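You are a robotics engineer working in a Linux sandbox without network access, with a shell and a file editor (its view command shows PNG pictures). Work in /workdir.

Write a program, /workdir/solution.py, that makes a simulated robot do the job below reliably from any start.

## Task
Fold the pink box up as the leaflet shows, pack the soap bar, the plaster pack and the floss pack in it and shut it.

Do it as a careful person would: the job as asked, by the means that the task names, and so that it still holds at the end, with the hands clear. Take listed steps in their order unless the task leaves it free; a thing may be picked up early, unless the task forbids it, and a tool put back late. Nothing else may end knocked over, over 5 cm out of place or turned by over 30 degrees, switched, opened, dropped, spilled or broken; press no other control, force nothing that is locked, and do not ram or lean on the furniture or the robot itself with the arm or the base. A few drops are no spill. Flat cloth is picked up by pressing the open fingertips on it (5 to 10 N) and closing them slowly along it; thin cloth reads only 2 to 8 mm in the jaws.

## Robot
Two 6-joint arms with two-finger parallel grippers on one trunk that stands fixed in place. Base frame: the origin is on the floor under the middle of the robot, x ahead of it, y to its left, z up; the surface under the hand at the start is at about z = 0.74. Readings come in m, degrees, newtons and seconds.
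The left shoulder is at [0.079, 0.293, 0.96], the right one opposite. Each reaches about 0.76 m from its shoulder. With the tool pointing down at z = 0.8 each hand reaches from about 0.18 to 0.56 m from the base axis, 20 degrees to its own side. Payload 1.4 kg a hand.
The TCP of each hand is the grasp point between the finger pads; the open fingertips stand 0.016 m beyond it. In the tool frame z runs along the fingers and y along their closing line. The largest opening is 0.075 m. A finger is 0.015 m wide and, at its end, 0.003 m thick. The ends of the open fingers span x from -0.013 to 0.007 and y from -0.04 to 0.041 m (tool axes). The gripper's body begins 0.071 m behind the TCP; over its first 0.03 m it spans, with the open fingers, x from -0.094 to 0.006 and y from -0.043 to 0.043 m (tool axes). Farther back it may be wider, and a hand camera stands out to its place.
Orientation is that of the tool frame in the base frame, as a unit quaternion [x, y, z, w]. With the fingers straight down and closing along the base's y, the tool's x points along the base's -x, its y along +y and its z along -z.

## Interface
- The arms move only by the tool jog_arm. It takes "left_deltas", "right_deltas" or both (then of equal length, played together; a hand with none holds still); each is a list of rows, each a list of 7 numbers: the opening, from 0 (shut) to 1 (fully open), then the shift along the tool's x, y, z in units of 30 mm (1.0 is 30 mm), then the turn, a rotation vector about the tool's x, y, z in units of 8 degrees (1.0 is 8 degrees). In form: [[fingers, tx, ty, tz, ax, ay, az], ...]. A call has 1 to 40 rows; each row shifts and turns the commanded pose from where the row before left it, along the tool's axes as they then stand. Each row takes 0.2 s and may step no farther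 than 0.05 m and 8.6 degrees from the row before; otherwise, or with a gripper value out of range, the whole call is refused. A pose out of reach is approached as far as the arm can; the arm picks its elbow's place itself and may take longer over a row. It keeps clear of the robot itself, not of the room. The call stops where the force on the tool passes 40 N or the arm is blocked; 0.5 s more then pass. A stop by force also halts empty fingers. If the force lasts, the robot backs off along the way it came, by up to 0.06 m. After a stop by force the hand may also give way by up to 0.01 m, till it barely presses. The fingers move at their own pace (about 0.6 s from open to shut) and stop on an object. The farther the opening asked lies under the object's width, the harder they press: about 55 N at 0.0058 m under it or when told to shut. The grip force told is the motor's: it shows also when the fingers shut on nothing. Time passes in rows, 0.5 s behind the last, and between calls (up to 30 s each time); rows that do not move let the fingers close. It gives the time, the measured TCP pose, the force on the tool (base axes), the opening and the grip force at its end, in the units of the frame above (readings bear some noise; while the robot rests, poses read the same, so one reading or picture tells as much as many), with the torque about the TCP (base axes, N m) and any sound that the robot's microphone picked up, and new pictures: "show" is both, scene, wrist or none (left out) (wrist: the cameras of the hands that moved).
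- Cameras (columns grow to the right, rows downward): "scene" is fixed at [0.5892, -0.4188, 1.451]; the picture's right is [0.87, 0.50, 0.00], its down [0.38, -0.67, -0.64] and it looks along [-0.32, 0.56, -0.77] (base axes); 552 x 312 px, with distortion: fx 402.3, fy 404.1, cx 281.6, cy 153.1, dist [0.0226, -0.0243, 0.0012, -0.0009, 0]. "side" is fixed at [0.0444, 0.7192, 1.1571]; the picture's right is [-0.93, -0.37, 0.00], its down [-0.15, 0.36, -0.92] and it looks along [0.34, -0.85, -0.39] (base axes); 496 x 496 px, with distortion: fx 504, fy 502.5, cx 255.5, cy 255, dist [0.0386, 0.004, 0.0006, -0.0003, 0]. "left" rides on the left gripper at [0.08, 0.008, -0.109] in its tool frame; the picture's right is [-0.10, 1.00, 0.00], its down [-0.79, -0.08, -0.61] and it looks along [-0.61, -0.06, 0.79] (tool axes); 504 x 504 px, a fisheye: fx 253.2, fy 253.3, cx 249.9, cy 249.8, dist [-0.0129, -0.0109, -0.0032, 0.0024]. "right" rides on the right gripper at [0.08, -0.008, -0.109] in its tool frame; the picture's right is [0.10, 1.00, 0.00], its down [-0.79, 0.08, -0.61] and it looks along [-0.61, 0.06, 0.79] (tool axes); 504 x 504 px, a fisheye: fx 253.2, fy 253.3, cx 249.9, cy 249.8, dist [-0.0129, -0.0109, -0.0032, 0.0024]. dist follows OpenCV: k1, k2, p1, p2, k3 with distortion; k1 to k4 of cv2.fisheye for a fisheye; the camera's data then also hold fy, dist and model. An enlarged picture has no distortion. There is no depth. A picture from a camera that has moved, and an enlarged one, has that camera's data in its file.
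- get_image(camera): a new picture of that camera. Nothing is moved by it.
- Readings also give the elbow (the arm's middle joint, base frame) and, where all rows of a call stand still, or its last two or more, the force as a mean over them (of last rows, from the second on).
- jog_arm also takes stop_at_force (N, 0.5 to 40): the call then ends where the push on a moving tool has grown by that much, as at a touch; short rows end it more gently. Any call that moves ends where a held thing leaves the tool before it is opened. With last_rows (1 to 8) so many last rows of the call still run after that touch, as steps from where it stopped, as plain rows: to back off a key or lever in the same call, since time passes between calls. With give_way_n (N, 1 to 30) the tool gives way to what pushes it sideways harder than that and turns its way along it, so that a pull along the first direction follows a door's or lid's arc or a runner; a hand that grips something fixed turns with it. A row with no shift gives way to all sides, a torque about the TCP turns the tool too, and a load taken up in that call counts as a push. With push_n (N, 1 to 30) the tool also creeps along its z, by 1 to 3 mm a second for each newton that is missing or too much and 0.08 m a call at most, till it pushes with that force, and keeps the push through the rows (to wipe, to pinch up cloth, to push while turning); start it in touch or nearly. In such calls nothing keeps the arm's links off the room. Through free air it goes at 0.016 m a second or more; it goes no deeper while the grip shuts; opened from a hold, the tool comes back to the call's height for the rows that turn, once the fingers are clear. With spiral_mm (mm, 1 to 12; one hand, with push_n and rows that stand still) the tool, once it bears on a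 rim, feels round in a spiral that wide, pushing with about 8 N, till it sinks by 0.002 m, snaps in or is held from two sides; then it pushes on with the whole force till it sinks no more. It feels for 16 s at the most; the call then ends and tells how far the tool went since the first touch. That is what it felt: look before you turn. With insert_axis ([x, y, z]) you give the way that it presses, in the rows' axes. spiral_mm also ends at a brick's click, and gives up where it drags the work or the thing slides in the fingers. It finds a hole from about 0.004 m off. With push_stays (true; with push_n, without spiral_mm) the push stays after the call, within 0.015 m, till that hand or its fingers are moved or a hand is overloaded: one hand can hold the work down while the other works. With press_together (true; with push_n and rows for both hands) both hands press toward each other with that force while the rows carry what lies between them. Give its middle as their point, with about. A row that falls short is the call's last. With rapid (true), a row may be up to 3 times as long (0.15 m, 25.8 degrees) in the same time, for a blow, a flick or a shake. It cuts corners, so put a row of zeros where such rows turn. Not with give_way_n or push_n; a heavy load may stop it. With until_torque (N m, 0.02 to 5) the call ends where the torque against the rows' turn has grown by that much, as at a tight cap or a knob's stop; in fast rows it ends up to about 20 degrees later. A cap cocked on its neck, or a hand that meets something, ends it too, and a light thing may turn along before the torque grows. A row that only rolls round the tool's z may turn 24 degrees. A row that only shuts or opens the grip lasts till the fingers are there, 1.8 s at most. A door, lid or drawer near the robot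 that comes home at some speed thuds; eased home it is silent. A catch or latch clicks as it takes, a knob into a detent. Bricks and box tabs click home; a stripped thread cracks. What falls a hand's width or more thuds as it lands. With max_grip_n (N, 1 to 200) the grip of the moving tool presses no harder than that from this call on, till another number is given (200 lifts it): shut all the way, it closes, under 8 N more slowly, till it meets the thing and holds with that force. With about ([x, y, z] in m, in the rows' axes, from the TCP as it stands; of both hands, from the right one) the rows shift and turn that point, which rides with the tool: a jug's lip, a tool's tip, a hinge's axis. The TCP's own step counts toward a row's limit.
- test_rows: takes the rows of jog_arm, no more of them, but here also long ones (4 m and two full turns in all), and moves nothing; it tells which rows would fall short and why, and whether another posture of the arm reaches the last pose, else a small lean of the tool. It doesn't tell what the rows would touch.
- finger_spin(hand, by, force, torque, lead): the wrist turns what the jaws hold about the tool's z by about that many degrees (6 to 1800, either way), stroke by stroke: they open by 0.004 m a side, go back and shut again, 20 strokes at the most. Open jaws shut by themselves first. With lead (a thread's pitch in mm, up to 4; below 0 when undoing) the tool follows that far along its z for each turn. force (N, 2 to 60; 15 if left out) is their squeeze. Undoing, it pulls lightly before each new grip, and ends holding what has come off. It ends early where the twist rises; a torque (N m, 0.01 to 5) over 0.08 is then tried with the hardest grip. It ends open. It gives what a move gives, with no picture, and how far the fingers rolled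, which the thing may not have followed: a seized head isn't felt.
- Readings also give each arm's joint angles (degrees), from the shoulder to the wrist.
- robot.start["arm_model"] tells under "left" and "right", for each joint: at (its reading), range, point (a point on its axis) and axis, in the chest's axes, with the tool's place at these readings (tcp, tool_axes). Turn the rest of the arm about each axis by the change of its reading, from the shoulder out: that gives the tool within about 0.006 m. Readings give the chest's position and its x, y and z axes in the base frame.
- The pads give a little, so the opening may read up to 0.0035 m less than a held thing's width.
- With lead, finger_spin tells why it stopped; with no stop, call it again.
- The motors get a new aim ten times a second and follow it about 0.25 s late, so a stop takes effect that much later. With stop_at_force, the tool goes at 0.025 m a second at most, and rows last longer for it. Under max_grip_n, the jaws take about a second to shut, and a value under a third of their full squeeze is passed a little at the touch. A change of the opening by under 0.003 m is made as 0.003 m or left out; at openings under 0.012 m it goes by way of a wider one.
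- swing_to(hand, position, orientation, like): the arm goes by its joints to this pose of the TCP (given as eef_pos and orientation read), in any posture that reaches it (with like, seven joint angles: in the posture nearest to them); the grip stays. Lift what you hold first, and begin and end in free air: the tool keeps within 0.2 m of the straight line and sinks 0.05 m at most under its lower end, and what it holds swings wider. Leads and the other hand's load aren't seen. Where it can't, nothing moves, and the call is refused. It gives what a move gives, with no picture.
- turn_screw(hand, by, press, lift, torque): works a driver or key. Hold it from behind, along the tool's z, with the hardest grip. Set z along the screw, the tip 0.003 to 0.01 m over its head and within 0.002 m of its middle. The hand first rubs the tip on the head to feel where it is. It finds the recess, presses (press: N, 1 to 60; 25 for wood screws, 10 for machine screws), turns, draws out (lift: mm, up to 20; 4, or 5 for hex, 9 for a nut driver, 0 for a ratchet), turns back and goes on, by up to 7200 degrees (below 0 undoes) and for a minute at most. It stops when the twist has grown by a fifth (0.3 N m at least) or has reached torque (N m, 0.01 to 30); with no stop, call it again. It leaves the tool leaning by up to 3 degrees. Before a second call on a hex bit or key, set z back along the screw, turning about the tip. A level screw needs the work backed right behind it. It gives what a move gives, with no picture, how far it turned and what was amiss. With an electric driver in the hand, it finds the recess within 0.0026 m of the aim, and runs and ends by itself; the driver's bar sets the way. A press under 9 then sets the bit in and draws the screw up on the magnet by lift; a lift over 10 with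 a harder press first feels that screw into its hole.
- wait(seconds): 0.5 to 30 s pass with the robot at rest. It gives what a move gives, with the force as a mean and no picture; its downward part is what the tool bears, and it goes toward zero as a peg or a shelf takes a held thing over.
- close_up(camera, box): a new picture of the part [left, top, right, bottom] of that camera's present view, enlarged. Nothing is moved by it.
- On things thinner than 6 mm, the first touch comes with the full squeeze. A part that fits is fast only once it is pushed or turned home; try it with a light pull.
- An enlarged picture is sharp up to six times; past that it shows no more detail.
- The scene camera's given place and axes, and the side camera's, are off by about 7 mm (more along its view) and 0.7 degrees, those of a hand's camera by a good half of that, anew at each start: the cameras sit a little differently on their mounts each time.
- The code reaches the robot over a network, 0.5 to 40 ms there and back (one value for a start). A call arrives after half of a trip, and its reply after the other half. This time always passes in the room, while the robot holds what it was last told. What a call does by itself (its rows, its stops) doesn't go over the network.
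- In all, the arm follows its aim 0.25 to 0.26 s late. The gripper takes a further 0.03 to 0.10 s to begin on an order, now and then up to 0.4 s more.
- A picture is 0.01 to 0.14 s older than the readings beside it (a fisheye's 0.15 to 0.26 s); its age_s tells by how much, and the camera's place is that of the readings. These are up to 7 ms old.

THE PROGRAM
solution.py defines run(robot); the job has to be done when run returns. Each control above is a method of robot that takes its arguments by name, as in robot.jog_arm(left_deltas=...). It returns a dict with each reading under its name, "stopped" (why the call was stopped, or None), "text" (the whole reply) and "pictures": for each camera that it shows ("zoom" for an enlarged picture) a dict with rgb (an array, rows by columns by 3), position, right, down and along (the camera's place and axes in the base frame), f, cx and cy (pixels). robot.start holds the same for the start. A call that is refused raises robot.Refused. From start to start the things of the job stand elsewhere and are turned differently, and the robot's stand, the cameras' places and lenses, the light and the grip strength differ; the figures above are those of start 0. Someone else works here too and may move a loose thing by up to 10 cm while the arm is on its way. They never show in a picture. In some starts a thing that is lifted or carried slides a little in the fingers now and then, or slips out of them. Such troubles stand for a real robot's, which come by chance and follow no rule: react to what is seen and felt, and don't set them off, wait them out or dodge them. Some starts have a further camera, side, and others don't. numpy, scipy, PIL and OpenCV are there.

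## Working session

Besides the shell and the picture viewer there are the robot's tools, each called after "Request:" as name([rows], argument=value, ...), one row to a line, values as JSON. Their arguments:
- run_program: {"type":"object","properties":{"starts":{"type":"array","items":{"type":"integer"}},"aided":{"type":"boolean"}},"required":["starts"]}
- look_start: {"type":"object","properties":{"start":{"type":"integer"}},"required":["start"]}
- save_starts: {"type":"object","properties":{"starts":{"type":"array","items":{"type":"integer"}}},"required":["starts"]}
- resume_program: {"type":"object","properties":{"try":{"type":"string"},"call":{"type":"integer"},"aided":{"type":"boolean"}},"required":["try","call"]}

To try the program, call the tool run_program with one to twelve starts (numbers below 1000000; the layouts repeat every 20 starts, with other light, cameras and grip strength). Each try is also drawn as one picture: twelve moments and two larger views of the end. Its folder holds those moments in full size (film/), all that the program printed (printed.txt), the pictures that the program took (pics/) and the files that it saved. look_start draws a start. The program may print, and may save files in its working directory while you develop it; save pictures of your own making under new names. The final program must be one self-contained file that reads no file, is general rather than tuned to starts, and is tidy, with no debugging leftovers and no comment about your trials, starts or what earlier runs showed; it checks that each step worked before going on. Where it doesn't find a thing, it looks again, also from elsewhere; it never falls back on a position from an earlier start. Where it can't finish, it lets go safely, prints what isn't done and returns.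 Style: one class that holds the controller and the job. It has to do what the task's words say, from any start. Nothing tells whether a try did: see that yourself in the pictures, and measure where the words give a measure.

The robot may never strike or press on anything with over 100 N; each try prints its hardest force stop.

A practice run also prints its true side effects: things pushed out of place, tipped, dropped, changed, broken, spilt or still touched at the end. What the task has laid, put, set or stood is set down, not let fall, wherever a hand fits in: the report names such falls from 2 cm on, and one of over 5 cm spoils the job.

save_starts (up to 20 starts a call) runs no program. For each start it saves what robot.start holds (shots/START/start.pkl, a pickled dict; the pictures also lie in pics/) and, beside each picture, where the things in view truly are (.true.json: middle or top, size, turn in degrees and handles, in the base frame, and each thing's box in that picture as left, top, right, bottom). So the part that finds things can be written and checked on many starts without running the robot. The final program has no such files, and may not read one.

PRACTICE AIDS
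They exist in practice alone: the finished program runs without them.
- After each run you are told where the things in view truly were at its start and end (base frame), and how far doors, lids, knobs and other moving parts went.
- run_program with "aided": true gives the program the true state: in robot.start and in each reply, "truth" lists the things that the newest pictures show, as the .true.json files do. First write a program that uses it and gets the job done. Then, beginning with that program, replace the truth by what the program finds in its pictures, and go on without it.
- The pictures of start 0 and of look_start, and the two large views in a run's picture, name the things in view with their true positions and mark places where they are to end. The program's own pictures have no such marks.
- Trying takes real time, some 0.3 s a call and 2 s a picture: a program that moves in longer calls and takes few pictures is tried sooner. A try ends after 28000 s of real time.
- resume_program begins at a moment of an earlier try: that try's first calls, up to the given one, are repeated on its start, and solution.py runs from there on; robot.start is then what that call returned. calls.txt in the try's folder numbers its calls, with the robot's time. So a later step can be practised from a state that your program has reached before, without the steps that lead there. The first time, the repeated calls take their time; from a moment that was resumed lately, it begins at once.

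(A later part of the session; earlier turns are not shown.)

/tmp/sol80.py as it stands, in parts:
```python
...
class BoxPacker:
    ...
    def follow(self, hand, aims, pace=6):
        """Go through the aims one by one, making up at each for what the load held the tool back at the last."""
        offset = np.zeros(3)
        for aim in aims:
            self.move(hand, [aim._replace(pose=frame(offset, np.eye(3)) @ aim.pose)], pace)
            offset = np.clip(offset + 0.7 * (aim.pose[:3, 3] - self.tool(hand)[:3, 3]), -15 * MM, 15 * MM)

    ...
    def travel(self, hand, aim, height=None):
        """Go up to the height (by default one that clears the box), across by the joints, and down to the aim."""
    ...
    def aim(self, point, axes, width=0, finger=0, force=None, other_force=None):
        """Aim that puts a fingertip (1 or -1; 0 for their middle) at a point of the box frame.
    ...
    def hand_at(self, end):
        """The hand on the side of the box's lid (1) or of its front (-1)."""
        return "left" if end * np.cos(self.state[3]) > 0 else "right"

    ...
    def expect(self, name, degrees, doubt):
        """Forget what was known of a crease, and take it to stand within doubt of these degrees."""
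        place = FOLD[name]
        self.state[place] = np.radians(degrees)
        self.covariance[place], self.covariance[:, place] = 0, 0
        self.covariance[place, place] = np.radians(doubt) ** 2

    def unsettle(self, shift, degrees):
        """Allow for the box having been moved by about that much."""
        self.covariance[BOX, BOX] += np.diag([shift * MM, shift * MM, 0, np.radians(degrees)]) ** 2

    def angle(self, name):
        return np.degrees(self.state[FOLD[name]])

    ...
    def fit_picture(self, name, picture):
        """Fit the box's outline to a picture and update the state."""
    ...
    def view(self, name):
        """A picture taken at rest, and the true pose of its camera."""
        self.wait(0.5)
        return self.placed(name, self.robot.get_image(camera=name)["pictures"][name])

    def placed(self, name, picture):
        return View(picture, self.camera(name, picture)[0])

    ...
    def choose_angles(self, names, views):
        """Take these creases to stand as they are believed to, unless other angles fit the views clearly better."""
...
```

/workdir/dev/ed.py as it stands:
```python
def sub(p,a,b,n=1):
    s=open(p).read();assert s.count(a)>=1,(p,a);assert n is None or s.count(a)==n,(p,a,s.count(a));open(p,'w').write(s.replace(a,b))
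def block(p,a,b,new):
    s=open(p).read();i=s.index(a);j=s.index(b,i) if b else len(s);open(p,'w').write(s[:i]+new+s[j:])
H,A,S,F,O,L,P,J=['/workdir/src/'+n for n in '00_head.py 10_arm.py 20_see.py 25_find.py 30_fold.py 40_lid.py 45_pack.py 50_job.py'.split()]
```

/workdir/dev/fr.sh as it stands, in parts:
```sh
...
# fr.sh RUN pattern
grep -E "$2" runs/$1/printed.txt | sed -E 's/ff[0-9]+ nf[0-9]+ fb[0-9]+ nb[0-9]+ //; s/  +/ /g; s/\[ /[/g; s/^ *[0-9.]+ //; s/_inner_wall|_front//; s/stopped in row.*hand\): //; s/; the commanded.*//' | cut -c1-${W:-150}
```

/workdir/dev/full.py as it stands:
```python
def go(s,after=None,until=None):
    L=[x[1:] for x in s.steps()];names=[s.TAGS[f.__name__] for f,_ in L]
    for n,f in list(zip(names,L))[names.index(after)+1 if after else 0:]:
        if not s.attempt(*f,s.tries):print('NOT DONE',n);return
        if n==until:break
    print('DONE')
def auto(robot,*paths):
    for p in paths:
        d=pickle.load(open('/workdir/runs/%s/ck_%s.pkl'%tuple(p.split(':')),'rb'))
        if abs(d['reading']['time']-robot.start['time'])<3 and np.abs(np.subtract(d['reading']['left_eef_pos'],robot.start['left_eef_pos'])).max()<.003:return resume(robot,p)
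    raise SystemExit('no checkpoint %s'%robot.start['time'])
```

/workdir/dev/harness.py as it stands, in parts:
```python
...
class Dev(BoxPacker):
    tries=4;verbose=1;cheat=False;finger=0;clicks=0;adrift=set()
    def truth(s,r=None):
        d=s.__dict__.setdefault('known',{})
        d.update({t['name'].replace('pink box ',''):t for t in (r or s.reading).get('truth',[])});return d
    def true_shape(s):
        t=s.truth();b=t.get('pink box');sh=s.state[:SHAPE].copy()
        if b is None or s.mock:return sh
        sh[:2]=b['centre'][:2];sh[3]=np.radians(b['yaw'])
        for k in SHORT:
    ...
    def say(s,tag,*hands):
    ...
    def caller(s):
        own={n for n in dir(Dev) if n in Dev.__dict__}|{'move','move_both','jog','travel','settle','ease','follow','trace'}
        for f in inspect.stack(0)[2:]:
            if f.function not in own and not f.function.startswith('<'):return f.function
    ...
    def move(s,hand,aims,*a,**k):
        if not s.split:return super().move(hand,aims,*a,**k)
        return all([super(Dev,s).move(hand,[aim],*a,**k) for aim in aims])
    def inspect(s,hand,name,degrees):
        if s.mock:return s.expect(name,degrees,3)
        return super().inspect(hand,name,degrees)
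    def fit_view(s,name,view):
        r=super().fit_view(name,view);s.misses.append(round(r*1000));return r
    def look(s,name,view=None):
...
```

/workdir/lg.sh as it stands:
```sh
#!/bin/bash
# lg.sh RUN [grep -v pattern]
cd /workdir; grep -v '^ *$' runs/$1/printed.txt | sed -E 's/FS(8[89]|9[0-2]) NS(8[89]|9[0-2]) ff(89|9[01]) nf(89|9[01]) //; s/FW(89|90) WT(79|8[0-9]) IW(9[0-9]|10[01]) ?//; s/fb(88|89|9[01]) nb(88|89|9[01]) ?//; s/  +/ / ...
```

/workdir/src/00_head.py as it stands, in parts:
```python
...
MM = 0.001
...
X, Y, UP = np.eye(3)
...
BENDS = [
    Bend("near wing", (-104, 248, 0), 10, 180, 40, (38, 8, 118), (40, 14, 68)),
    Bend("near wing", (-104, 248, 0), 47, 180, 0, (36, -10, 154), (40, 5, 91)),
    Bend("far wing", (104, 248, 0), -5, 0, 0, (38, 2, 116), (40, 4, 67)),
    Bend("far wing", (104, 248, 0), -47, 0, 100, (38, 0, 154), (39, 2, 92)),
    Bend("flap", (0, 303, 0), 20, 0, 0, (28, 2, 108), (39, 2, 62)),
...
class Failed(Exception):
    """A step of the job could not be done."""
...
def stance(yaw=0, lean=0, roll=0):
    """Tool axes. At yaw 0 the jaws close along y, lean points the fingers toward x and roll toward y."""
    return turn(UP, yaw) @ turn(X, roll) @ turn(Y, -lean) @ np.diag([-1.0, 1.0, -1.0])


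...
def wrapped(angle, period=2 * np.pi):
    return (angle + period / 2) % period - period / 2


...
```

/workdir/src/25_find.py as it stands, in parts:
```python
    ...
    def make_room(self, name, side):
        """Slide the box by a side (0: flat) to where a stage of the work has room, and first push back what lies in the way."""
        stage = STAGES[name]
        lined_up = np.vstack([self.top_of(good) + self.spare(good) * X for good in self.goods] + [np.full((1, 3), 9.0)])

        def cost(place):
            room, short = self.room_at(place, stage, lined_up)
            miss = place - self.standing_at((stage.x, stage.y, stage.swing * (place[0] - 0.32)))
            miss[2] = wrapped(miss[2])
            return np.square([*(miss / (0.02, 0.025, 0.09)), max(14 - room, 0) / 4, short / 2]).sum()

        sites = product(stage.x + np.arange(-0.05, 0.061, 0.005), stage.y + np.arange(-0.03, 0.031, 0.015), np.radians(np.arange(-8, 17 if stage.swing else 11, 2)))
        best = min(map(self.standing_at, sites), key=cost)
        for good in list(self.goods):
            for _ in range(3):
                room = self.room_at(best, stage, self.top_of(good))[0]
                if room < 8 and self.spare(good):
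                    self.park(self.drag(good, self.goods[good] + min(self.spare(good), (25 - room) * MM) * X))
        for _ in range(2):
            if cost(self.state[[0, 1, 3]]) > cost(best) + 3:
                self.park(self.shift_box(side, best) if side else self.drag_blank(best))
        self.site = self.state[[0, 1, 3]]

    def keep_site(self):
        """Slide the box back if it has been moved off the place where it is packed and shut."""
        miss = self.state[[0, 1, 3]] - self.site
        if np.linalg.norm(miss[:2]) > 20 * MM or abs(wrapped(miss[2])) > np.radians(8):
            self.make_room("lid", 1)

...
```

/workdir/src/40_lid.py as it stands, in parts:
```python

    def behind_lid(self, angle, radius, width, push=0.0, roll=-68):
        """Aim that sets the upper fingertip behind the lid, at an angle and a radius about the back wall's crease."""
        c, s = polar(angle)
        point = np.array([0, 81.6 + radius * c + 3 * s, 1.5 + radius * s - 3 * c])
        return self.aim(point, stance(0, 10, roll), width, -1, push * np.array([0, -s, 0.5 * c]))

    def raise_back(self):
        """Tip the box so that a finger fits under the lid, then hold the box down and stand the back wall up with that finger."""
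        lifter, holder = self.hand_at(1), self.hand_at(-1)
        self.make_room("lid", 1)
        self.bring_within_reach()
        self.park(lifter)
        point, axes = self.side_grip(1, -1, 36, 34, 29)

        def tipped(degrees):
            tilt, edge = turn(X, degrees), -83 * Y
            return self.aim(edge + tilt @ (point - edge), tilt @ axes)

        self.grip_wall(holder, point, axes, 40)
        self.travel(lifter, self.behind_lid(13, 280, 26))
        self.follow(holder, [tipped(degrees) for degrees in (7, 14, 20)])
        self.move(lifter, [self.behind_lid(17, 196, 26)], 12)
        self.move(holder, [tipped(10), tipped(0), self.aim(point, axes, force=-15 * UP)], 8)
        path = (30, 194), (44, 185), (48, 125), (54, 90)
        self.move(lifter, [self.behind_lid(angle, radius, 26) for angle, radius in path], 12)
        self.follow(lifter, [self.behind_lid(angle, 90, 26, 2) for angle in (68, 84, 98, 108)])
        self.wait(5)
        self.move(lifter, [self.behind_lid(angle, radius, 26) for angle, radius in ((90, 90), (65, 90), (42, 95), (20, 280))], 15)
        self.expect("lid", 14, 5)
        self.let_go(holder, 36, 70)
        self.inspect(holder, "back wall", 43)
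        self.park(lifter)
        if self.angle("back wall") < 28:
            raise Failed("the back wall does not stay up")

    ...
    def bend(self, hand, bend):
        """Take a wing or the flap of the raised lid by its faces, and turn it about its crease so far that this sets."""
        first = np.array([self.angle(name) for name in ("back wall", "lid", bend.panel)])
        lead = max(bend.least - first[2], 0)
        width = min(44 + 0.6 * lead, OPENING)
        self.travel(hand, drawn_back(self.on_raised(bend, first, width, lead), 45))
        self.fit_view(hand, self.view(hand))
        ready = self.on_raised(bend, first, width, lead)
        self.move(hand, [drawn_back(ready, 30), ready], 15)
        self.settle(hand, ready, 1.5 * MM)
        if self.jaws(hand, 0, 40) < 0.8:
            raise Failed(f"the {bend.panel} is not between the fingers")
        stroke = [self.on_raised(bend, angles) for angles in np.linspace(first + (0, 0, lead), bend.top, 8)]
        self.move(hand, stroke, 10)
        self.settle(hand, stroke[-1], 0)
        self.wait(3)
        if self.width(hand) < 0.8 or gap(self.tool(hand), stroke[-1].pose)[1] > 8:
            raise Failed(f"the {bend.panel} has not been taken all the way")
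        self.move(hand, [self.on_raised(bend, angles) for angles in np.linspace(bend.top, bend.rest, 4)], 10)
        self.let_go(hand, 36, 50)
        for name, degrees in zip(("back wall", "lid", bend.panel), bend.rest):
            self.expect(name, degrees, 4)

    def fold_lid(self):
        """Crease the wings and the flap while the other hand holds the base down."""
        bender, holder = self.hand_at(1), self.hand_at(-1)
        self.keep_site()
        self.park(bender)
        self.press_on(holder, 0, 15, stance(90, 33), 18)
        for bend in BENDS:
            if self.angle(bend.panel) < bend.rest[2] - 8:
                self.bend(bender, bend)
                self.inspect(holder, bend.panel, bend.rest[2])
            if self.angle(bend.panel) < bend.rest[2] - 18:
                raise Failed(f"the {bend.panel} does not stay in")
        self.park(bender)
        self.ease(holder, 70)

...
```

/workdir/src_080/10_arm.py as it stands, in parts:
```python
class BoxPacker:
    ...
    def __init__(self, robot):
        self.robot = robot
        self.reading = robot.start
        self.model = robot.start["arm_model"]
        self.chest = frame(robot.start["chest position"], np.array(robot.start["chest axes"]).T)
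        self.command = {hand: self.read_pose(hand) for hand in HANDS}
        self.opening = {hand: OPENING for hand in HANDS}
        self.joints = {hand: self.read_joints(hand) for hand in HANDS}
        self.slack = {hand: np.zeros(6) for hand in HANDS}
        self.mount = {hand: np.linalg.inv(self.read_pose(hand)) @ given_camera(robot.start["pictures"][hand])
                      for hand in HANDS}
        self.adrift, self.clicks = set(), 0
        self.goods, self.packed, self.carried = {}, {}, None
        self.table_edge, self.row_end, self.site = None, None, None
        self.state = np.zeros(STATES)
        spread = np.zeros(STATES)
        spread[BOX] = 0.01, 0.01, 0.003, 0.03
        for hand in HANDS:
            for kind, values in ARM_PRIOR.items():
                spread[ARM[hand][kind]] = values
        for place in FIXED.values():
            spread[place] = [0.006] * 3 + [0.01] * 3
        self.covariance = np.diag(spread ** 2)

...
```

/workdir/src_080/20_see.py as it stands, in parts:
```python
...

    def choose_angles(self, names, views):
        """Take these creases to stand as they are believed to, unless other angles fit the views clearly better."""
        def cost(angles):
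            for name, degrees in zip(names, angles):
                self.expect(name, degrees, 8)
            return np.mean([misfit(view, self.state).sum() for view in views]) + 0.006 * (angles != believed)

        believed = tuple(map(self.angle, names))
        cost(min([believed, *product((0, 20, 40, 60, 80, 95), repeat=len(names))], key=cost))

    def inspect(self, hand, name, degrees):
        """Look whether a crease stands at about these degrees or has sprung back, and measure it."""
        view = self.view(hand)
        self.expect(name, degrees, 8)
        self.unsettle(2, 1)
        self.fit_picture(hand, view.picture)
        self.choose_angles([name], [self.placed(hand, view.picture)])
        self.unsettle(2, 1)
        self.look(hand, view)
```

```bash
cd /workdir && cp -r src src_084 && W=150 ./lg.sh 084_start89 | sed -E 's/fb[0-9]+ nb[0-9]+ //; s/ fb-. nb-.//' | awk '/ raise_back: /{p=1} /CKPT lid/{print;p=0} p' | grep -v 'let_go\|press_on: R' | awk '{k=$3; if(k==prev && k=="bend:" && $0 !~ /g3[0-9]/){held=$0; next} if(held){print held; held=""} print; prev=k}' | cut -c7- | head -75; W=170 ./lg.sh 084_start89 | grep 'CKPT\|MISH\|DONE'
```

```text
#454 raise_back: L[-0.4 361.6 51.3] w25.7 g0 F[-1 -1 1] box(358 -52 5.0 t0) 
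#455 raise_back: R[85.9 -41.2 30.2] w2.4 g33 F[2 0 1] box(357 -54 5.0 t6) BW-2
#456 raise_back: R[87.3 -45.1 38.7] w2.4 g34 F[0 0 -2] box(359 -56 5.0 t13) BW-2
#457 raise_back: R[90.1 -50.7 46.9] w2.4 g33 F[2 0 -1] box(362 -59 5.0 t19) BW-2
#458 raise_back: L[-0.1 276.3 43.8] w25.7 g0 F[0 0 0] box(362 -59 5.0 t19) BW-2
#459 raise_back: R[81.5 -40.9 23.7] w2.4 g33 F[-2 -1 16] box(355 -55 5.0 t1) BW12 LID11 FL2
#460 raise_back: L[1.7 144.7 62.1] w25.5 g0 F[0 3 1] box(355 -55 5.0 t0) BW49 LID9 FL1
#461 raise_back: L[-0.5 124.7 71.1] w25.5 g0 F[0 2 -1] box(355 -55 5.0 t0) BW62 LID8 FL1
#462 raise_back: L[-2. 98.1 79.3] w25.5 g0 F[0 1 -2] box(355 -55 5.0 t0) BW80 LID8 FL1
#463 raise_back: L[1. 76.6 82.2] w25.5 g0 F[0 2 -1] box(355 -55 5.0 t0) BW91 LID11 FL1
#464 raise_back: L[5. 67.9 77. ] w25.7 g0 F[-1 7 3] box(355 -56 6.0 t0) BW91 LID21 FL1
#466 raise_back: L[0.7 349.6 84. ] w25.7 g0 F[0 -1 0] box(355 -56 6.0 t0) BW42 LID8 FL1
#468 jaws: R[85.7 -41.6 28.7] w36.4 g0 F[1 0 0] box(357 -57 5.0 t0) BW41 LID8 FL1
#471 right raise_back: m[0] err[3.1 1.5 0. ] 1.2 hand[-0. -0.1 -0.1]
#472 park: L[-25.3 421.7 225. ] w25.7 g0 F[1 0 0] box(357 -57 5.0 t0) BW41 LID8 FL1
#472 CKPT back: box(357 -57 5.0 t0) BW41 LID8 FL1
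#475 right press_on: m[2] err[2.3 1.2 0. ] 1.2 hand[0.2 -0.3 -0. ]
#478 bend: L[-108.3 218.3 158.4] w68.5 g0 F[2 0 1] box(357 -57 5.0 t0) BW41 LID8 FL1
#484 bend: L[-103.9 195.9 123. ] w68.5 g0 F[0 0 -1] box(357 -57 5.0 t0) BW41 LID7 FL1
#485 jaws: L[-100.4 191.4 127.7] w2.4 g32 F[-2 0 1] box(357 -56 5.0 t0) BW38 LID9 nw38 FL1
#486 bend: L[-69.4 189.9 129.3] w2.4 g32 F[0 1 -1] box(357 -56 5.0 t0) BW39 LID6 nw115 FL1
#487 bend: L[-69.1 189. 129.5] w2.4 g32 F[1 1 1] box(357 -56 5.0 t0) BW40 LID5 nw116 FL1
#488 bend: L[-69.5 188.4 129.7] w2.4 g32 F[1 2 0] box(357 -56 5.0 t0) BW40 LID5 nw117 FL1
#489 bend: L[-70.1 188.1 129.6] w2.4 g32 F[2 3 2] box(357 -56 5.0 t0) BW40 LID5 nw117 FL1
#491 bend: L[-89.7 172.4 141.3] w2.4 g32 F[-1 0 2] box(357 -56 6.0 t0) BW42 LID10 nw68 FL1
#493 jaws: L[-89.6 172.6 141.3] w36.4 g0 F[0 0 0] box(357 -56 6.0 t0) BW41 LID8 nw68 FL1
#496 right fold_lid: m[1] err[0.8 1.9 0. ] 0.3 BW-3 LID+4 nw+12 hand[0. 0.4 0.1]
#497 bend: L[-93. 171.2 179.4] w44.0 g0 F[1 0 1] box(357 -56 6.0 t0) BW41 LID8 nw68 FL1
#500 bend: L[-86.8 178.7 135.8] w44.0 g0 F[0 0 0] box(357 -56 6.0 t0) BW41 LID8 nw68 FL1
#501 jaws: L[-85.4 179.9 135. ] w2.0 g54 F[0 0 -1] box(357 -56 6.0 t0) BW41 LID7 nw79 FL1
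#502 bend: L[-62.2 226.3 84.4] w2.4 g33 F[1 -2 0] box(357 -56 6.0 t0) BW30 LID-5 nw151 FL1
#503 bend: L[-62. 224.9 86.7] w2.4 g34 F[-1 -1 0] box(357 -56 6.0 t0) BW32 LID-6 nw152 FL1
#504 bend: L[-61.7 224.3 87.6] w2.4 g34 F[0 -1 1] box(357 -56 6.0 t0) BW33 LID-7 nw153
#505 bend: L[-61.8 223.3 88.2] w2.4 g34 F[1 0 0] box(357 -56 6.0 t0) BW34 LID-8 nw153
#507 bend: L[-80.6 184.7 132.4] w2.2 g33 F[1 -1 1] box(358 -56 5.0 t0) BW42 LID2 nw90 FL-1
#509 jaws: L[-80.1 185. 132.4] w36.2 g0 F[-1 0 -1] box(358 -56 5.0 t0) BW41 nw90 FL-1
#512 right fold_lid: m[1] err[0.9 2.7 0. ] 1.2 BW-2 LID+3 nw+5 hand[-0. 0.2 -0. ]
#513 bend: L[104.5 242.9 141.5] w45.2 g0 F[-3 -1 0] box(358 -56 5.0 t0) BW41 nw90 FL-1
#519 bend: L[103.3 206.9 109.9] w45.2 g0 F[0 0 0] box(358 -56 5.0 t0) BW41 nw90 FL-1
#520 jaws: L[104.3 207.4 111.2] w2.4 g33 F[0 -1 0] box(358 -56 5.0 t0) BW42 nw90 FL-1
#521 bend: L[74.3 197.8 122.5] w2.4 g33 F[4 2 1] box(358 -56 5.0 t0) BW42 fw115 nw90 FL-1
#522 bend: L[73.9 197.7 122.5] w2.4 g33 F[1 1 1] box(358 -56 5.0 t0) BW42 fw116 nw90 FL-1
#523 bend: L[73.8 197.6 122.5] w2.4 g33 F[2 1 0] box(358 -56 5.0 t0) BW42 fw116 nw90 FL-1
#524 bend: L[73.7 197.2 123.1] w2.4 g33 F[2 2 2] box(358 -56 5.0 t0) BW42 LID1 fw116 nw90 FL-1
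#526 bend: L[91.5 190.3 129.7] w2.4 g33 F[-2 0 0] box(358 -56 5.0 t0) BW43 LID1 fw67 nw90 FL-1
#528 jaws: L[91.7 190.9 129.4] w36.4 g0 F[1 0 1] box(358 -56 5.0 t0) BW42 LID1 fw67 nw90 FL-1
#531 right fold_lid: m[1] err[1.4 2.9 0. ] 1.4 BW-3 LID+3 nw+4 hand[0. 0.1 0. ]
#532 bend: L[85. 193.9 173.7] w63.8 g0 F[1 -1 1] box(358 -56 5.0 t0) BW42 LID1 fw67 nw90 FL-1
#536 bend: L[90.2 192.5 125.8] w63.8 g0 F[0 0 0] box(358 -56 5.0 t0) BW42 fw67 nw90 FL-1
#537 jaws: L[85.3 194.6 123.5] w2.4 g33 F[0 1 0] box(359 -55 4.0 t0) BW38 LID1 fw97 nw90 FL-1
#538 bend: L[65.7 206.8 112.2] w2.4 g33 F[3 -3 0] box(359 -55 4.0 t0) BW40 LID-5 fw152 nw90 FL-1
#539 bend: L[65.3 206.3 113.1] w2.4 g33 F[3 -2 0] box(359 -55 4.0 t0) BW41 LID-4 fw153 nw90 FL-1
#540 bend: L[63.1 206.5 113.5] w2.4 g33 F[3 -2 -1] box(358 -55 4.0 t0) BW41 LID-4 fw153 nw90 FL-1
#541 bend: L[62.6 206.1 113.3] w2.4 g34 F[3 -2 0] box(358 -55 5.0 t0) BW41 LID-4 fw154 nw90 FL-1
#543 bend: L[84.6 195. 127. ] w2.4 g33 F[-1 1 0] box(358 -55 5.0 t0) BW40 fw93 nw90 FL-1
#545 jaws: L[84.1 195.5 125.3] w36.4 g0 F[0 0 0] box(358 -55 5.0 t0) BW40 fw90 nw90 FL-1
#548 right fold_lid: m[1] err[1.7 2. 0. ] 0.4 BW-2 LID+2 nw+3 hand[0.1 0.1 0. ]
#549 bend: L[-16.7 288.2 168.2] w44.4 g0 F[0 1 1] box(358 -54 5.0 t0) BW40 fw90 nw89 FL-1
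#553 bend: L[-0.7 253.6 140.1] w44.4 g0 F[0 0 0] box(358 -54 5.0 t0) BW40 fw90 nw89 FL-1
#554 jaws: L[-1. 253.5 139.7] w2.4 g34 F[0 1 0] box(358 -54 5.0 t0) BW39 fw90 nw89
#555 bend: L[-0.2 244.2 116. ] w2.4 g33 F[-1 1 0] box(358 -54 4.0 t0) BW30 fw90 nw89 FL107
#556 bend: L[-0.2 244.7 115.2] w2.4 g34 F[-1 1 1] box(358 -54 4.0 t0) BW30 fw90 nw89 FL108
#557 bend: L[-0.1 244.5 114.9] w2.4 g33 F[-1 -1 1] box(358 -54 4.0 t0) BW30 fw90 nw89 FL108
#558 bend: L[-0.4 244.5 113.9] w2.4 g33 F[0 0 1] box(358 -54 4.0 t0) BW29 fw90 nw89 FL109
#560 bend: L[0.8 233.1 150.1] w2.4 g33 F[2 1 0] box(358 -54 4.0 t0) BW40 fw90 nw89 FL63
#562 jaws: L[1.1 235.2 148.4] w36.4 g0 F[0 0 0] box(358 -54 4.0 t0) BW39 fw90 nw89 FL63
#565 right fold_lid: m[1] err[1.7 2.8 0. ] 1.2 nw+4 hand[0.1 0.1 0. ]
#566 park: L[-32.4 416.9 222.1] w36.4 g0 F[0 0 0] box(358 -54 4.0 t0) BW39 fw90 nw89 FL63
#567 fold_lid: R[-2.1 7.5 78. ] w0.0 g38 F[1 2 0] box(358 -55 4.0 t0) BW39 fw90 nw89 FL63
#567 CKPT lid: box(358 -55 4.0 t0) BW39 fw90 nw89 FL63
748.9 #472 CKPT back: box(357 -57 5.0 t0) fb96 nb92 BW41 LID8 FL1
890.5 #567 CKPT lid: box(358 -55 4.0 t0) fb96 nb92 BW39 fw90 nw89 FL63
982.8 #631 CKPT packed: box(358 -57 4.0 t0) fb96 nb92 BW39 fw90 nw89 FL63
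1050.8 #671 CKPT end: box(358 -56 4.0 t0) BW88 LID94 fw89 nw89 FL85
DONE
```

```bash
cd /workdir && cat > /tmp/e3.py <<'E'
exec(open('dev/ed.py').read())
block(L,'        self.travel(lifter, self.behind_lid(13, 280, 26))','        self.expect("lid", 14, 5)','''        self.travel(lifter, self.behind_lid(13, 280))
        self.follow(holder, [tipped(degrees) for degrees in (7, 14, 20)])
        self.move(lifter, [self.behind_lid(17, 196)], 12)
        self.move(holder, [tipped(10), tipped(0), self.aim(point, axes, force=-15 * UP)], 8)
        self.move(lifter, [self.behind_lid(*place) for place in ((30, 194), (44, 185), (48, 125), (54, 90))], 12)
        self.follow(lifter, [self.behind_lid(angle, 90, 0, 2) for angle in (68, 84, 98, 106)])
        self.wait(5)
        self.move(lifter, [self.behind_lid(*place) for place in ((90, 90), (65, 90), (42, 95), (20, 280))], 15)
''')
sub(L,'def behind_lid(self, angle, radius, width, push=0.0, roll=-68):','def behind_lid(self, angle, radius, width=0, push=0.0):')
sub(L,'stance(0, 10, roll), width, -1, push','stance(0, 10, -68), width, -1, push')
sub(L,'''        for bend in BENDS:
            if self.angle(bend.panel) < bend.rest[2] - 8:
                self.bend(bender, bend)
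                self.inspect(holder, bend.panel, bend.rest[2])
            if self.angle(bend.panel) < bend.rest[2] - 18:
                raise Failed(f"the {bend.panel} does not stay in")
''','''        for bend in BENDS[self.strokes_done:]:
            self.bend(bender, bend)
            self.inspect(holder, bend.panel, bend.rest[2], 3)
            if self.angle(bend.panel) < bend.rest[2] - 15:
                raise Failed(f"the {bend.panel} does not stay in")
            self.strokes_done += 1
''')
sub(L,'''        for name, degrees in zip(("back wall", "lid", bend.panel), bend.rest):
            self.expect(name, degrees, 4)
''','''        self.expect("back wall", first[0], 3)
        self.expect("lid", bend.rest[1], 3)
''')
sub(A,'self.adrift, self.clicks = set(), 0','self.adrift, self.clicks, self.strokes_done = set(), 0, 0')
sub(S,'def inspect(self, hand, name, degrees):','def inspect(self, hand, name, degrees, doubt=8):')
sub(S,'''        self.expect(name, degrees, 8)
        self.unsettle(2, 1)
        self.fit_picture(hand, view.picture)
        self.choose_angles([name], [self.placed(hand, view.picture)])
''','''        self.expect(name, degrees, doubt)
        self.unsettle(2, 1)
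        self.fit_picture(hand, view.picture)
        self.choose_angles([name], [self.placed(hand, view.picture)], doubt)
''')
sub(S,'def choose_angles(self, names, views):','def choose_angles(self, names, views, doubt=8):')
sub(S,'''                self.expect(name, degrees, 8)
            return np.mean''','''                self.expect(name, degrees, doubt if angles == believed else 8)
            return np.mean''')
sub(H,'(36, -10, 154), (40, 5, 91)','(36, -10, 157), (40, 4, 92)')
sub(H,'(38, 0, 154), (39, 2, 92)','(38, 0, 157), (39, 2, 92)')
D='/workdir/dev/harness.py'
sub(D,'tries=4;verbose=1;','strokes_done=0;misses=[];tries=4;verbose=1;')
sub(D,'''    def inspect(s,hand,name,degrees):
        if s.mock:return s.expect(name,degrees,3)
        return super().inspect(hand,name,degrees)
    def fit_view(s,name,view):
''','''    def inspect(s,hand,name,degrees,*a):
        if s.mock:return s.expect(name,degrees,3)
        return super().inspect(hand,name,degrees,*a)
    def wait(s,t):
        super().wait(t)
        if t>2 and s.caller() in('bend','raise_back'):s.say('held',s.hand_at(1))
    def bend(s,hand,b):
        super().bend(hand,b);s.say('bent '+b.panel)
    def fit_view(s,name,view):
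        if s.mock:return 0
''')
E
python3 /tmp/e3.py; sed -i 's/ | sed .s\/  near:.\*\/\/. / | grep -v "^   shift\\|^   drag" | sed "s\/  near:.*\/\/; s\/   shift to.*\/\/; s\/   drag .*\/\/" /' mk20.sh; cat mk20.sh; time ./mk20.sh -
```

```text
#!/bin/bash
cd /workdir; ./mk.sh dev/m.py && (python3 mock.py $1 0 1 2 3 4 5 6 7 8 9 > /tmp/m1.txt 2>&1 & python3 mock.py $1 10 11 12 13 14 15 16 17 18 19 > /tmp/m2.txt 2>&1; wait); cat /tmp/m1.txt /tmp/m2.txt | grep -v "^   shift\|^   drag" | sed "s/  near:.*//; s/   shift to.*//; s/   drag .*//" | grep -v '^FAILED\|^$' | tr -d '\n' | sed 's/start /\n/g; s/  */ /g' | cut -c1-330

0 D so(506 173 87) S 1(355 -30 4) S 1(340 -35 2) mock time 549
1 D fl(504 -157 -81) S 1(355 45 176) S 1(340 65 176) mock time 560
2 D fl(505 -121 -79) S 1(365 -30 0) S 1(345 -50 2) mock time 557
3 D pl(494 -45 -83) D fl(495 -157 -116) S 1(350 -30 2) S 1(340 -50 2) mock time 561
4 D [ (440 -30 0) S -1(375 -30 0) S 1(395 -30 0) D pl(556 -60 -110) D fl(601 -140 -128) D so(577 114 -66) FAILED the left arm cannot reach [0.341, 0.19, 0.852] ['fold_lid', 'bend', 'bend', 'move', 'move', 'move_both', 'command_for'] mock time 417
5 S 1(365 -30 0) FAILED the left arm cannot reach [0.315, 0.199, 0.838] ['fold_lid', 'bend', 'bend', 'move', 'move', 'move_both', 'command_for'] mock time 352
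6 D fl(499 -120 -66) S 1(355 -45 6) S 1(340 -50 0) mock time 558
7 D fl(491 -178 -124) S 1(350 0 4) S 1(340 -30 2) mock time 554
8 D fl(576 -118 55) S -1(365 -30 0) D pl(544 36 -73) D so(555 198 -83) FAILED the left arm cannot reach [0.315, 0.199, 0.838] ['fold_lid', 'bend', 'bend', 'move', 'move', 'move_both', 'command_for'] mock time 386
9 S -1(365 -30 0) D fl(547 -34 -113) D pl(551 64 -76) D so(572 194 -78) FAILED the left arm cannot reach [0.315, 0.199, 0.838] ['fold_lid', 'bend', 'bend', 'move', 'move', 'move_both', 'command_for'] mock time 383
10 D [ (355 -30 2) D pl(531 -100 -90) D so(504 44 -102) mock time 545
11 D [ (440 -30 0) S -1(375 -30 0) S 1(395 -30 0) D pl(556 -50 -110) D so(590 125 -55) FAILED the left arm cannot reach [0.341, 0.19, 0.852] ['fold_lid', 'bend', 'bend', 'move', 'move', 'move_both', 'command_for'] mock time 402
12 S 1(355 -30 4) D pl(503 58 -95) S 1(340 -50 2) mock time 547
13 D [ (440 -30 0) S -1(375 -30 0) S 1(395 -30 0) D so(560 -42 -121) D fl(588 -139 -119) D pl(554 74 22) FAILED the left arm cannot reach [0.341, 0.19, 0.852] ['fold_lid', 'bend', 'bend', 'move', 'move', 'move_both', 'command_for'] mock time 418
14 S 1(355 -30 0) S 1(340 -65 4) mock time 540
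15 S -1(375 -30 0) S 1(395 -30 0) D pl(580 -111 -117) D so(559 101 -72) D fl(547 -261 -77) FAILED the left arm cannot reach [0.341, 0.19, 0.852] ['fold_lid', 'bend', 'bend', 'move', 'move', 'move_both', 'command_for'] mock time 403
16 D fl(501 -211 -110) D [ (355 -30 2) D pl(526 -90 -88) D so(507 71 -108) mock time 555
17 D fl(491 -231 -68) S 1(365 -15 4) S 1(350 -50 4) mock time 546
18 S 1(365 -30 0) D pl(526 4 -79) FAILED the left arm cannot reach [0.315, 0.199, 0.838] ['fold_lid', 'bend', 'bend', 'move', 'move', 'move_both', 'command_for'] mock time 364
19 S 1(355 -45 6) mock time 526
real	4m4.130s
user	7m7.701s
sys	0m0.288s
```

```bash
cd /workdir && cat > /tmp/e4.py <<'E'
exec(open('dev/ed.py').read())
sub(F,'miss / (0.02, 0.025, 0.09)','miss / (0.02, 0.025, 0.03 if stage.swing else 0.09)')
sub(F,'np.arange(-8, 17 if stage.swing else 11, 2)','np.arange(0, 15) if stage.swing else np.arange(-8, 11, 2)')
sub(F,'self.site = self.state[[0, 1, 3]]','self.site = best')
sub(F,'''np.linalg.norm(miss[:2]) > 20 * MM or abs(wrapped(miss[2])) > np.radians(8)''','''np.linalg.norm(miss[:2]) > 35 * MM or abs(wrapped(miss[2])) > np.radians(4.5)''')
E
python3 /tmp/e4.py; time ./mk20.sh -
```

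```text
0 D so(506 173 87) S 1(355 -30 4) S 1(340 -35 3) mock time 549
1 D fl(504 -157 -81) S 1(355 45 176) S 1(340 65 176) mock time 560
2 D fl(505 -121 -79) S 1(365 -30 0) S 1(345 -50 4) mock time 557
3 D pl(494 -45 -83) D fl(495 -157 -116) S 1(350 -30 2) S 1(340 -50 3) mock time 561
4 D [ (440 -30 0) S -1(375 -30 0) S 1(395 -30 0) S 1(410 -50 13) D pl(541 60 -70) D fl(571 -140 -108) D so(577 144 -66) mock time 609
5 S 1(365 -30 0) S 1(360 -50 6) mock time 538
6 D fl(499 -120 -66) S 1(355 -45 6) S 1(340 -50 2) mock time 556
7 D fl(491 -178 -124) S 1(350 0 4) S 1(340 -30 2) mock time 554
8 D fl(576 -118 55) S -1(365 -30 0) S 1(360 -50 6) D pl(544 36 -73) D so(555 198 -83) mock time 574
9 S -1(365 -30 0) S 1(360 -50 6) D fl(547 -34 -113) D pl(551 64 -76) D so(572 194 -78) mock time 573
10 D [ (355 -30 2) S 1(360 -50 6) D pl(531 -100 -90) D so(504 44 -102) mock time 560
11 D [ (440 -30 0) S -1(375 -30 0) S 1(395 -30 0) S 1(410 -50 13) D pl(586 -80 -130) D so(590 125 -55) mock time 590
12 S 1(355 -30 4) D pl(503 58 -95) S 1(340 -50 2) mock time 547
13 D [ (440 -30 0) S -1(375 -30 0) S 1(395 -30 0) S 1(410 -50 13) D fl(588 -139 -119) D so(545 18 -141)MOCK: limit w left [544.4 36.2 833.8] [ 25.5 70.6 27. 70.1 67. -60.7] D pl(629 164 2) mock time 602
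14 S 1(355 -30 0) S 1(340 -65 4) mock time 540
15 S -1(375 -30 0) S 1(395 -30 0) S 1(410 -50 13) D pl(580 -111 -117) D so(559 71 -72) D fl(547 -261 -77) mock time 592
16 D fl(501 -211 -110) D [ (355 -30 2) S 1(360 -50 6) D pl(526 -90 -88) D so(507 71 -108) mock time 569
17 D fl(491 -231 -68) S 1(365 -15 4) S 1(350 -50 5) mock time 546
18 S 1(365 -30 0) S 1(360 -50 6) D pl(526 4 -79) mock time 551
19 S 1(355 -45 6) mock time 526
real	4m16.539s
user	7m35.137s
sys	0m0.292s
```

```bash
cd /workdir && sed -i 's/self.press_on(holder, 0, 15, stance(90, 33), 18)/self.press_on(holder, 0, 0, stance(90, 33), 18)/' src/40_lid.py && cp -r src src_085 && ./mk.sh dev/full.py dev/fresh.py
```

```text
(no output)
```

Request:
run_program(starts=[120,121,123,124,126,127,128,130,131,133,135,137], aided=true)

```text
start 120: the program ran to its end; ended at 977 s after 635 calls; force stops 0; side effects: none; picture: runs/085_start120/film.png
truly, at the start (base frame, m): pink box middle [0.306, -0.026, 0.741], turned 0.0 degrees; soap bar middle [0.489, 0.173, 0.75], turned 87.0 degrees; pink box inside top [0.306, -0.024, 0.743], turned 0.0 degrees; plaster pack middle [0.505, -0.013, 0.749], turned -90.0 degrees; floss pack middle [0.5, -0.121, 0.749], turned -112.0 degrees; pink box front wall middle [0.307, -0.132, 0.741], turned to -0.0 degrees (shut 90.0, open 0.0); pink box wall top middle [0.307, -0.16, 0.741], turned to -0.0 degrees (shut 90.0, open 0.0); pink box inner wall middle [0.307, -0.187, 0.741], turned to 0.0 degrees (shut 90.0, open 0.0); pink box left front ear middle [0.196, -0.134, 0.741], turned to -0.0 degrees (shut 90.0, open 0.0); pink box right front ear middle [0.418, -0.132, 0.741], turned to -0.0 degrees (shut 90.0, open 0.0); pink box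 lid middle [0.305, 0.182, 0.741], turned to 0.0 degrees (shut 90.0, open 0.0); pink box left side middle [0.195, -0.026, 0.741], turned to 0.0 degrees (shut 90.0, open 0.0); pink box right side middle [0.417, -0.025, 0.741], turned to 0.0 degrees (shut 90.0, open 0.0); pink box back wall middle [0.305, 0.081, 0.741], turned to -0.0 degrees (shut 90.0, open 0.0); pink box left lid wing middle [0.204, 0.184, 0.741], turned to 0.0 degrees (shut 90.0, open 0.0); pink box right lid wing middle [0.406, 0.185, 0.741], turned to 0.0 degrees (shut 90.0, open 0.0)
truly, at the end (base frame, m): pink box middle [0.329, -0.057, 0.741], turned 0.0 degrees; soap bar middle [0.325, -0.016, 0.753], turned -179.0 degrees; pink box inside top [0.329, -0.055, 0.743], turned 0.0 degrees; plaster pack middle [0.298, -0.084, 0.752], turned -180.0 degrees; floss pack middle [0.364, -0.088, 0.752], turned -180.0 degrees; thread guard middle [0.237, -0.387, 0.762], turned 0.0 degrees; thread guard middle [0.323, -0.387, 0.756], turned 0.0 degrees; guard board middle [0.28, -0.43, 0.752], turned -90.0 degrees; thread guard middle [0.237, -0.473, 0.762], turned 0.0 degrees; thread guard middle [0.323, -0.473, 0.756], turned 0.0 degrees; spare wheel middle [0.44, -0.37, 0.752], turned 0.0 degrees; pink box wall top middle [0.329, -0.136, 0.791], turned to 79.7 degrees (shut 90.0, open 0.0); spare wheel middle [0.44, -0.495, 0.752], turned 0.0 degrees; pink box left front ear middle [0.272, -0.136, 0.766], turned to 89.6 degrees (shut 90.0, open 0.0); pink box front wall middle [0.329, -0.139, 0.766], turned to 89.5 degrees (shut 90.0, open 0.0); pink box inner wall middle [0.329, -0.132, 0.768], turned to 99.3 degrees (shut 90.0, open 0.0)
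truly, parts that move: pink box front wall turns from 90 (shut) to 0 (open) degrees: -0 at the start, -0.1 to 90.6 on the way, 89.5 at the end; pink box wall top turns from 90 (shut) to 0 (open) degrees: -0 at the start, -0.3 to 80.8 on the way, 79.7 at the end; pink box inner wall turns from 90 (shut) to 0 (open) degrees: 0 at the start, -0.1 to 125 on the way, 99.3 at the end; pink box left front ear turns from 90 (shut) to 0 (open) degrees: -0 at the start, -8.9 to 162.2 on the way, 89.6 at the end; pink box right front ear turns from 90 (shut) to 0 (open) degrees: -0 at the start, -3.5 to 167.1 on the way, 89.6 at the end; pink box lid turns from 90 (shut) to 0 (open) degrees: 0 at the start, -2.7 to 94.9 on the way, 94.9 at the end; pink box left side turns from 90 (shut) to 0 (open) degrees: 0 at the start, 0 to 138.8 on the way, 89.7 at the end; pink box right side turns from 90 (shut) to 0 (open) degrees: 0 at the start, 0 to 136.2 on the way, 90.2 at the end

start 121: the program ran to its end; ended at 1046 s after 661 calls; force stops 0; side effects: none; picture: runs/085_start121/film.png
truly, at the start (base frame, m): pink box middle [0.3, 0.032, 0.741], turned 161.0 degrees; soap bar middle [0.501, 0.209, 0.75], turned -96.0 degrees; pink box inside top [0.299, 0.03, 0.743], turned 161.0 degrees; plaster pack middle [0.493, -0.046, 0.749], turned -54.0 degrees; floss pack middle [0.444, -0.157, 0.749], turned -81.0 degrees; pink box front wall middle [0.334, 0.132, 0.741], turned to -0.0 degrees (shut 90.0, open 0.0); pink box wall top middle [0.343, 0.159, 0.741], turned to -0.0 degrees (shut 90.0, open 0.0); pink box inner wall middle [0.352, 0.185, 0.741], turned to 0.0 degrees (shut 90.0, open 0.0); pink box right front ear middle [0.229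, 0.169, 0.741], turned to -0.0 degrees (shut 90.0, open 0.0); pink box left lid wing middle [0.328, -0.2, 0.741], turned to 0.0 degrees (shut 90.0, open 0.0); pink box lid middle [0.233, -0.164, 0.741], turned to 0.0 degrees (shut 90.0, open 0.0); pink box back wall middle [0.266, -0.069, 0.741], turned to -0.0 degrees (shut 90.0, open 0.0); pink box left back ear middle [0.371, -0.104, 0.741], turned to 0.0 degrees (shut 90.0, open 0.0); pink box right side middle [0.194, 0.068, 0.741], turned to 0.0 degrees (shut 90.0, open 0.0); pink box left front ear middle [0.439, 0.098, 0.741], turned to -0.0 degrees (shut 90.0, open 0.0); pink box left side middle [0.405, -0.004, 0.741], turned to -0.0 degrees (shut 90.0, open 0.0)
truly, at the end (base frame, m): pink box middle [0.341, 0.079, 0.741], turned 176.0 degrees; soap bar middle [0.334, 0.045, 0.753], turned -4.0 degrees; pink box inside top [0.341, 0.077, 0.743], turned 176.0 degrees; plaster pack middle [0.31, 0.106, 0.752], turned -5.0 degrees; floss pack middle [0.384, 0.099, 0.752], turned 177.0 degrees; thread guard middle [0.323, -0.387, 0.756], turned 0.0 degrees; thread guard middle [0.237, -0.387, 0.762], turned 0.0 degrees; guard board middle [0.28, -0.43, 0.752], turned -90.0 degrees; thread guard middle [0.323, -0.473, 0.756], turned 0.0 degrees; thread guard middle [0.237, -0.473, 0.762], turned 0.0 degrees; spare wheel middle [0.44, -0.37, 0.752], turned 0.0 degrees; pink box wall top middle [0.347, 0.157, 0.791], turned to 80.3 degrees (shut 90.0, open 0.0); pink box right front ear middle [0.29, 0.161, 0.766], turned to 89.6 degrees (shut 90.0, open 0.0); pink box front wall middle [0.347, 0.16, 0.766], turned to 89.5 degrees (shut 90.0, open 0.0); pink box inner wall middle [0.347, 0.153, 0.768], turned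 to 98.8 degrees (shut 90.0, open 0.0); spare wheel middle [0.44, -0.495, 0.752], turned 0.0 degrees
truly, parts that move: pink box front wall turns from 90 (shut) to 0 (open) degrees: -0 at the start, -0.1 to 90.9 on the way, 89.5 at the end; pink box wall top turns from 90 (shut) to 0 (open) degrees: -0 at the start, -0.2 to 81.9 on the way, 80.3 at the end; pink box inner wall turns from 90 (shut) to 0 (open) degrees: 0 at the start, -0.1 to 126.5 on the way, 98.8 at the end; pink box right front ear turns from 90 (shut) to 0 (open) degrees: -0 at the start, -4.6 to 167.2 on the way, 89.6 at the end; pink box left lid wing turns from 90 (shut) to 0 (open) degrees: 0 at the start, -0.3 to 156.3 on the way, 91.3 at the end; pink box lid turns from 90 (shut) to 0 (open) degrees: 0 at the start, -4.2 to 94.9 on the way, 94.9 at the end; pink box back wall turns from 90 (shut) to 0 (open) degrees: -0 at the start, -0.5 to 90.7 on the way, 87.6 at the end; pink box left back ear turns from 90 (shut) to 0 (open) degrees: 0 at the start, -2.3 to 165.9 on the way, 89.5 at the end

start 123: the program ran to its end; ended at 1072 s after 696 calls; force stops 0; side effects: none; picture: runs/085_start123/film.png
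truly, at the start (base frame, m): pink box middle [0.285, 0.048, 0.741], turned -9.0 degrees; soap bar middle [0.502, 0.144, 0.75], turned -87.0 degrees; pink box inside top [0.286, 0.05, 0.743], turned -9.0 degrees; plaster pack middle [0.475, -0.045, 0.749], turned -83.0 degrees; floss pack middle [0.43, -0.157, 0.749], turned -116.0 degrees; pink box back wall middle [0.302, 0.153, 0.741], turned to -0.0 degrees (shut 90.0, open 0.0); pink box right back ear middle [0.411, 0.135, 0.741], turned to 0.0 degrees (shut 90.0, open 0.0); thread guard middle [0.237, -0.473, 0.762], turned 0.0 degrees; pink box right lid wing middle [0.418, 0.24, 0.741], turned to 0.0 degrees (shut 90.0, open 0.0); pink box lid middle [0.318, 0.253, 0.741], turned to 0.0 degrees (shut 90.0, open 0.0); thread guard middle [0.323, -0.473, 0.756], turned 0.0 degrees; thread guard middle [0.237, -0.387, 0.762], turned 0.0 degrees; guard board middle [0.28, -0.43, 0.752], turned -90.0 degrees; thread guard middle [0.323, -0.387, 0.756], turned 0.0 degrees; pink box right side middle [0.395, 0.031, 0.741], turned to 0.0 degrees (shut 90.0, open 0.0); pink box left back ear middle [0.192, 0.17, 0.741], turned to 0.0 degrees (shut 90.0, open 0.0)
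truly, at the end (base frame, m): pink box middle [0.337, -0.036, 0.741], turned 1.0 degrees; soap bar middle [0.334, 0.001, 0.753], turned 3.0 degrees; pink box inside top [0.337, -0.035, 0.743], turned 1.0 degrees; plaster pack middle [0.302, -0.069, 0.752], turned -178.0 degrees; floss pack middle [0.373, -0.067, 0.752], turned -178.0 degrees; thread guard middle [0.237, -0.387, 0.762], turned 0.0 degrees; thread guard middle [0.323, -0.387, 0.756], turned 0.0 degrees; guard board middle [0.28, -0.43, 0.752], turned -90.0 degrees; thread guard middle [0.237, -0.473, 0.762], turned 0.0 degrees; thread guard middle [0.323, -0.473, 0.756], turned 0.0 degrees; spare wheel middle [0.44, -0.37, 0.752], turned 0.0 degrees; spare wheel middle [0.44, -0.495, 0.752], turned 0.0 degrees; pink box wall top middle [0.339, -0.115, 0.791], turned to 80.2 degrees (shut 90.0, open 0.0); pink box left front ear middle [0.282, -0.116, 0.766], turned to 89.6 degrees (shut 90.0, open 0.0); pink box front wall middle [0.339, -0.118, 0.766], turned to 89.5 degrees (shut 90.0, open 0.0); pink box inner wall middle [0.339, -0.111, 0.768], turned to 98.8 degrees (shut 90.0, open 0.0)
truly, parts that move: pink box back wall turns from 90 (shut) to 0 (open) degrees: -0 at the start, -1.7 to 90.7 on the way, 88.1 at the end; pink box right back ear turns from 90 (shut) to 0 (open) degrees: 0 at the start, -2.5 to 165.6 on the way, 94 at the end; pink box right lid wing turns from 90 (shut) to 0 (open) degrees: 0 at the start, 0 to 155.2 on the way, 90.7 at the end; pink box lid turns from 90 (shut) to 0 (open) degrees: 0 at the start, -5.2 to 94.4 on the way, 94.4 at the end; pink box right side turns from 90 (shut) to 0 (open) degrees: 0 at the start, 0 to 135.7 on the way, 90.2 at the end;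 pink box left back ear turns from 90 (shut) to 0 (open) degrees: 0 at the start, -5 to 165.3 on the way, 93.7 at the end; pink box lid flap turns from 90 (shut) to 0 (open) degrees: 0 at the start, -11.3 to 110.5 on the way, 85.5 at the end; pink box left lid wing turns from 90 (shut) to 0 (open) degrees: 0 at the start, 0 to 154.4 on the way, 87.9 at the end

start 124: the program ran to its end; ended at 213 s after 159 calls; force stops 0; side effects: none; picture: runs/085_start124/film.png
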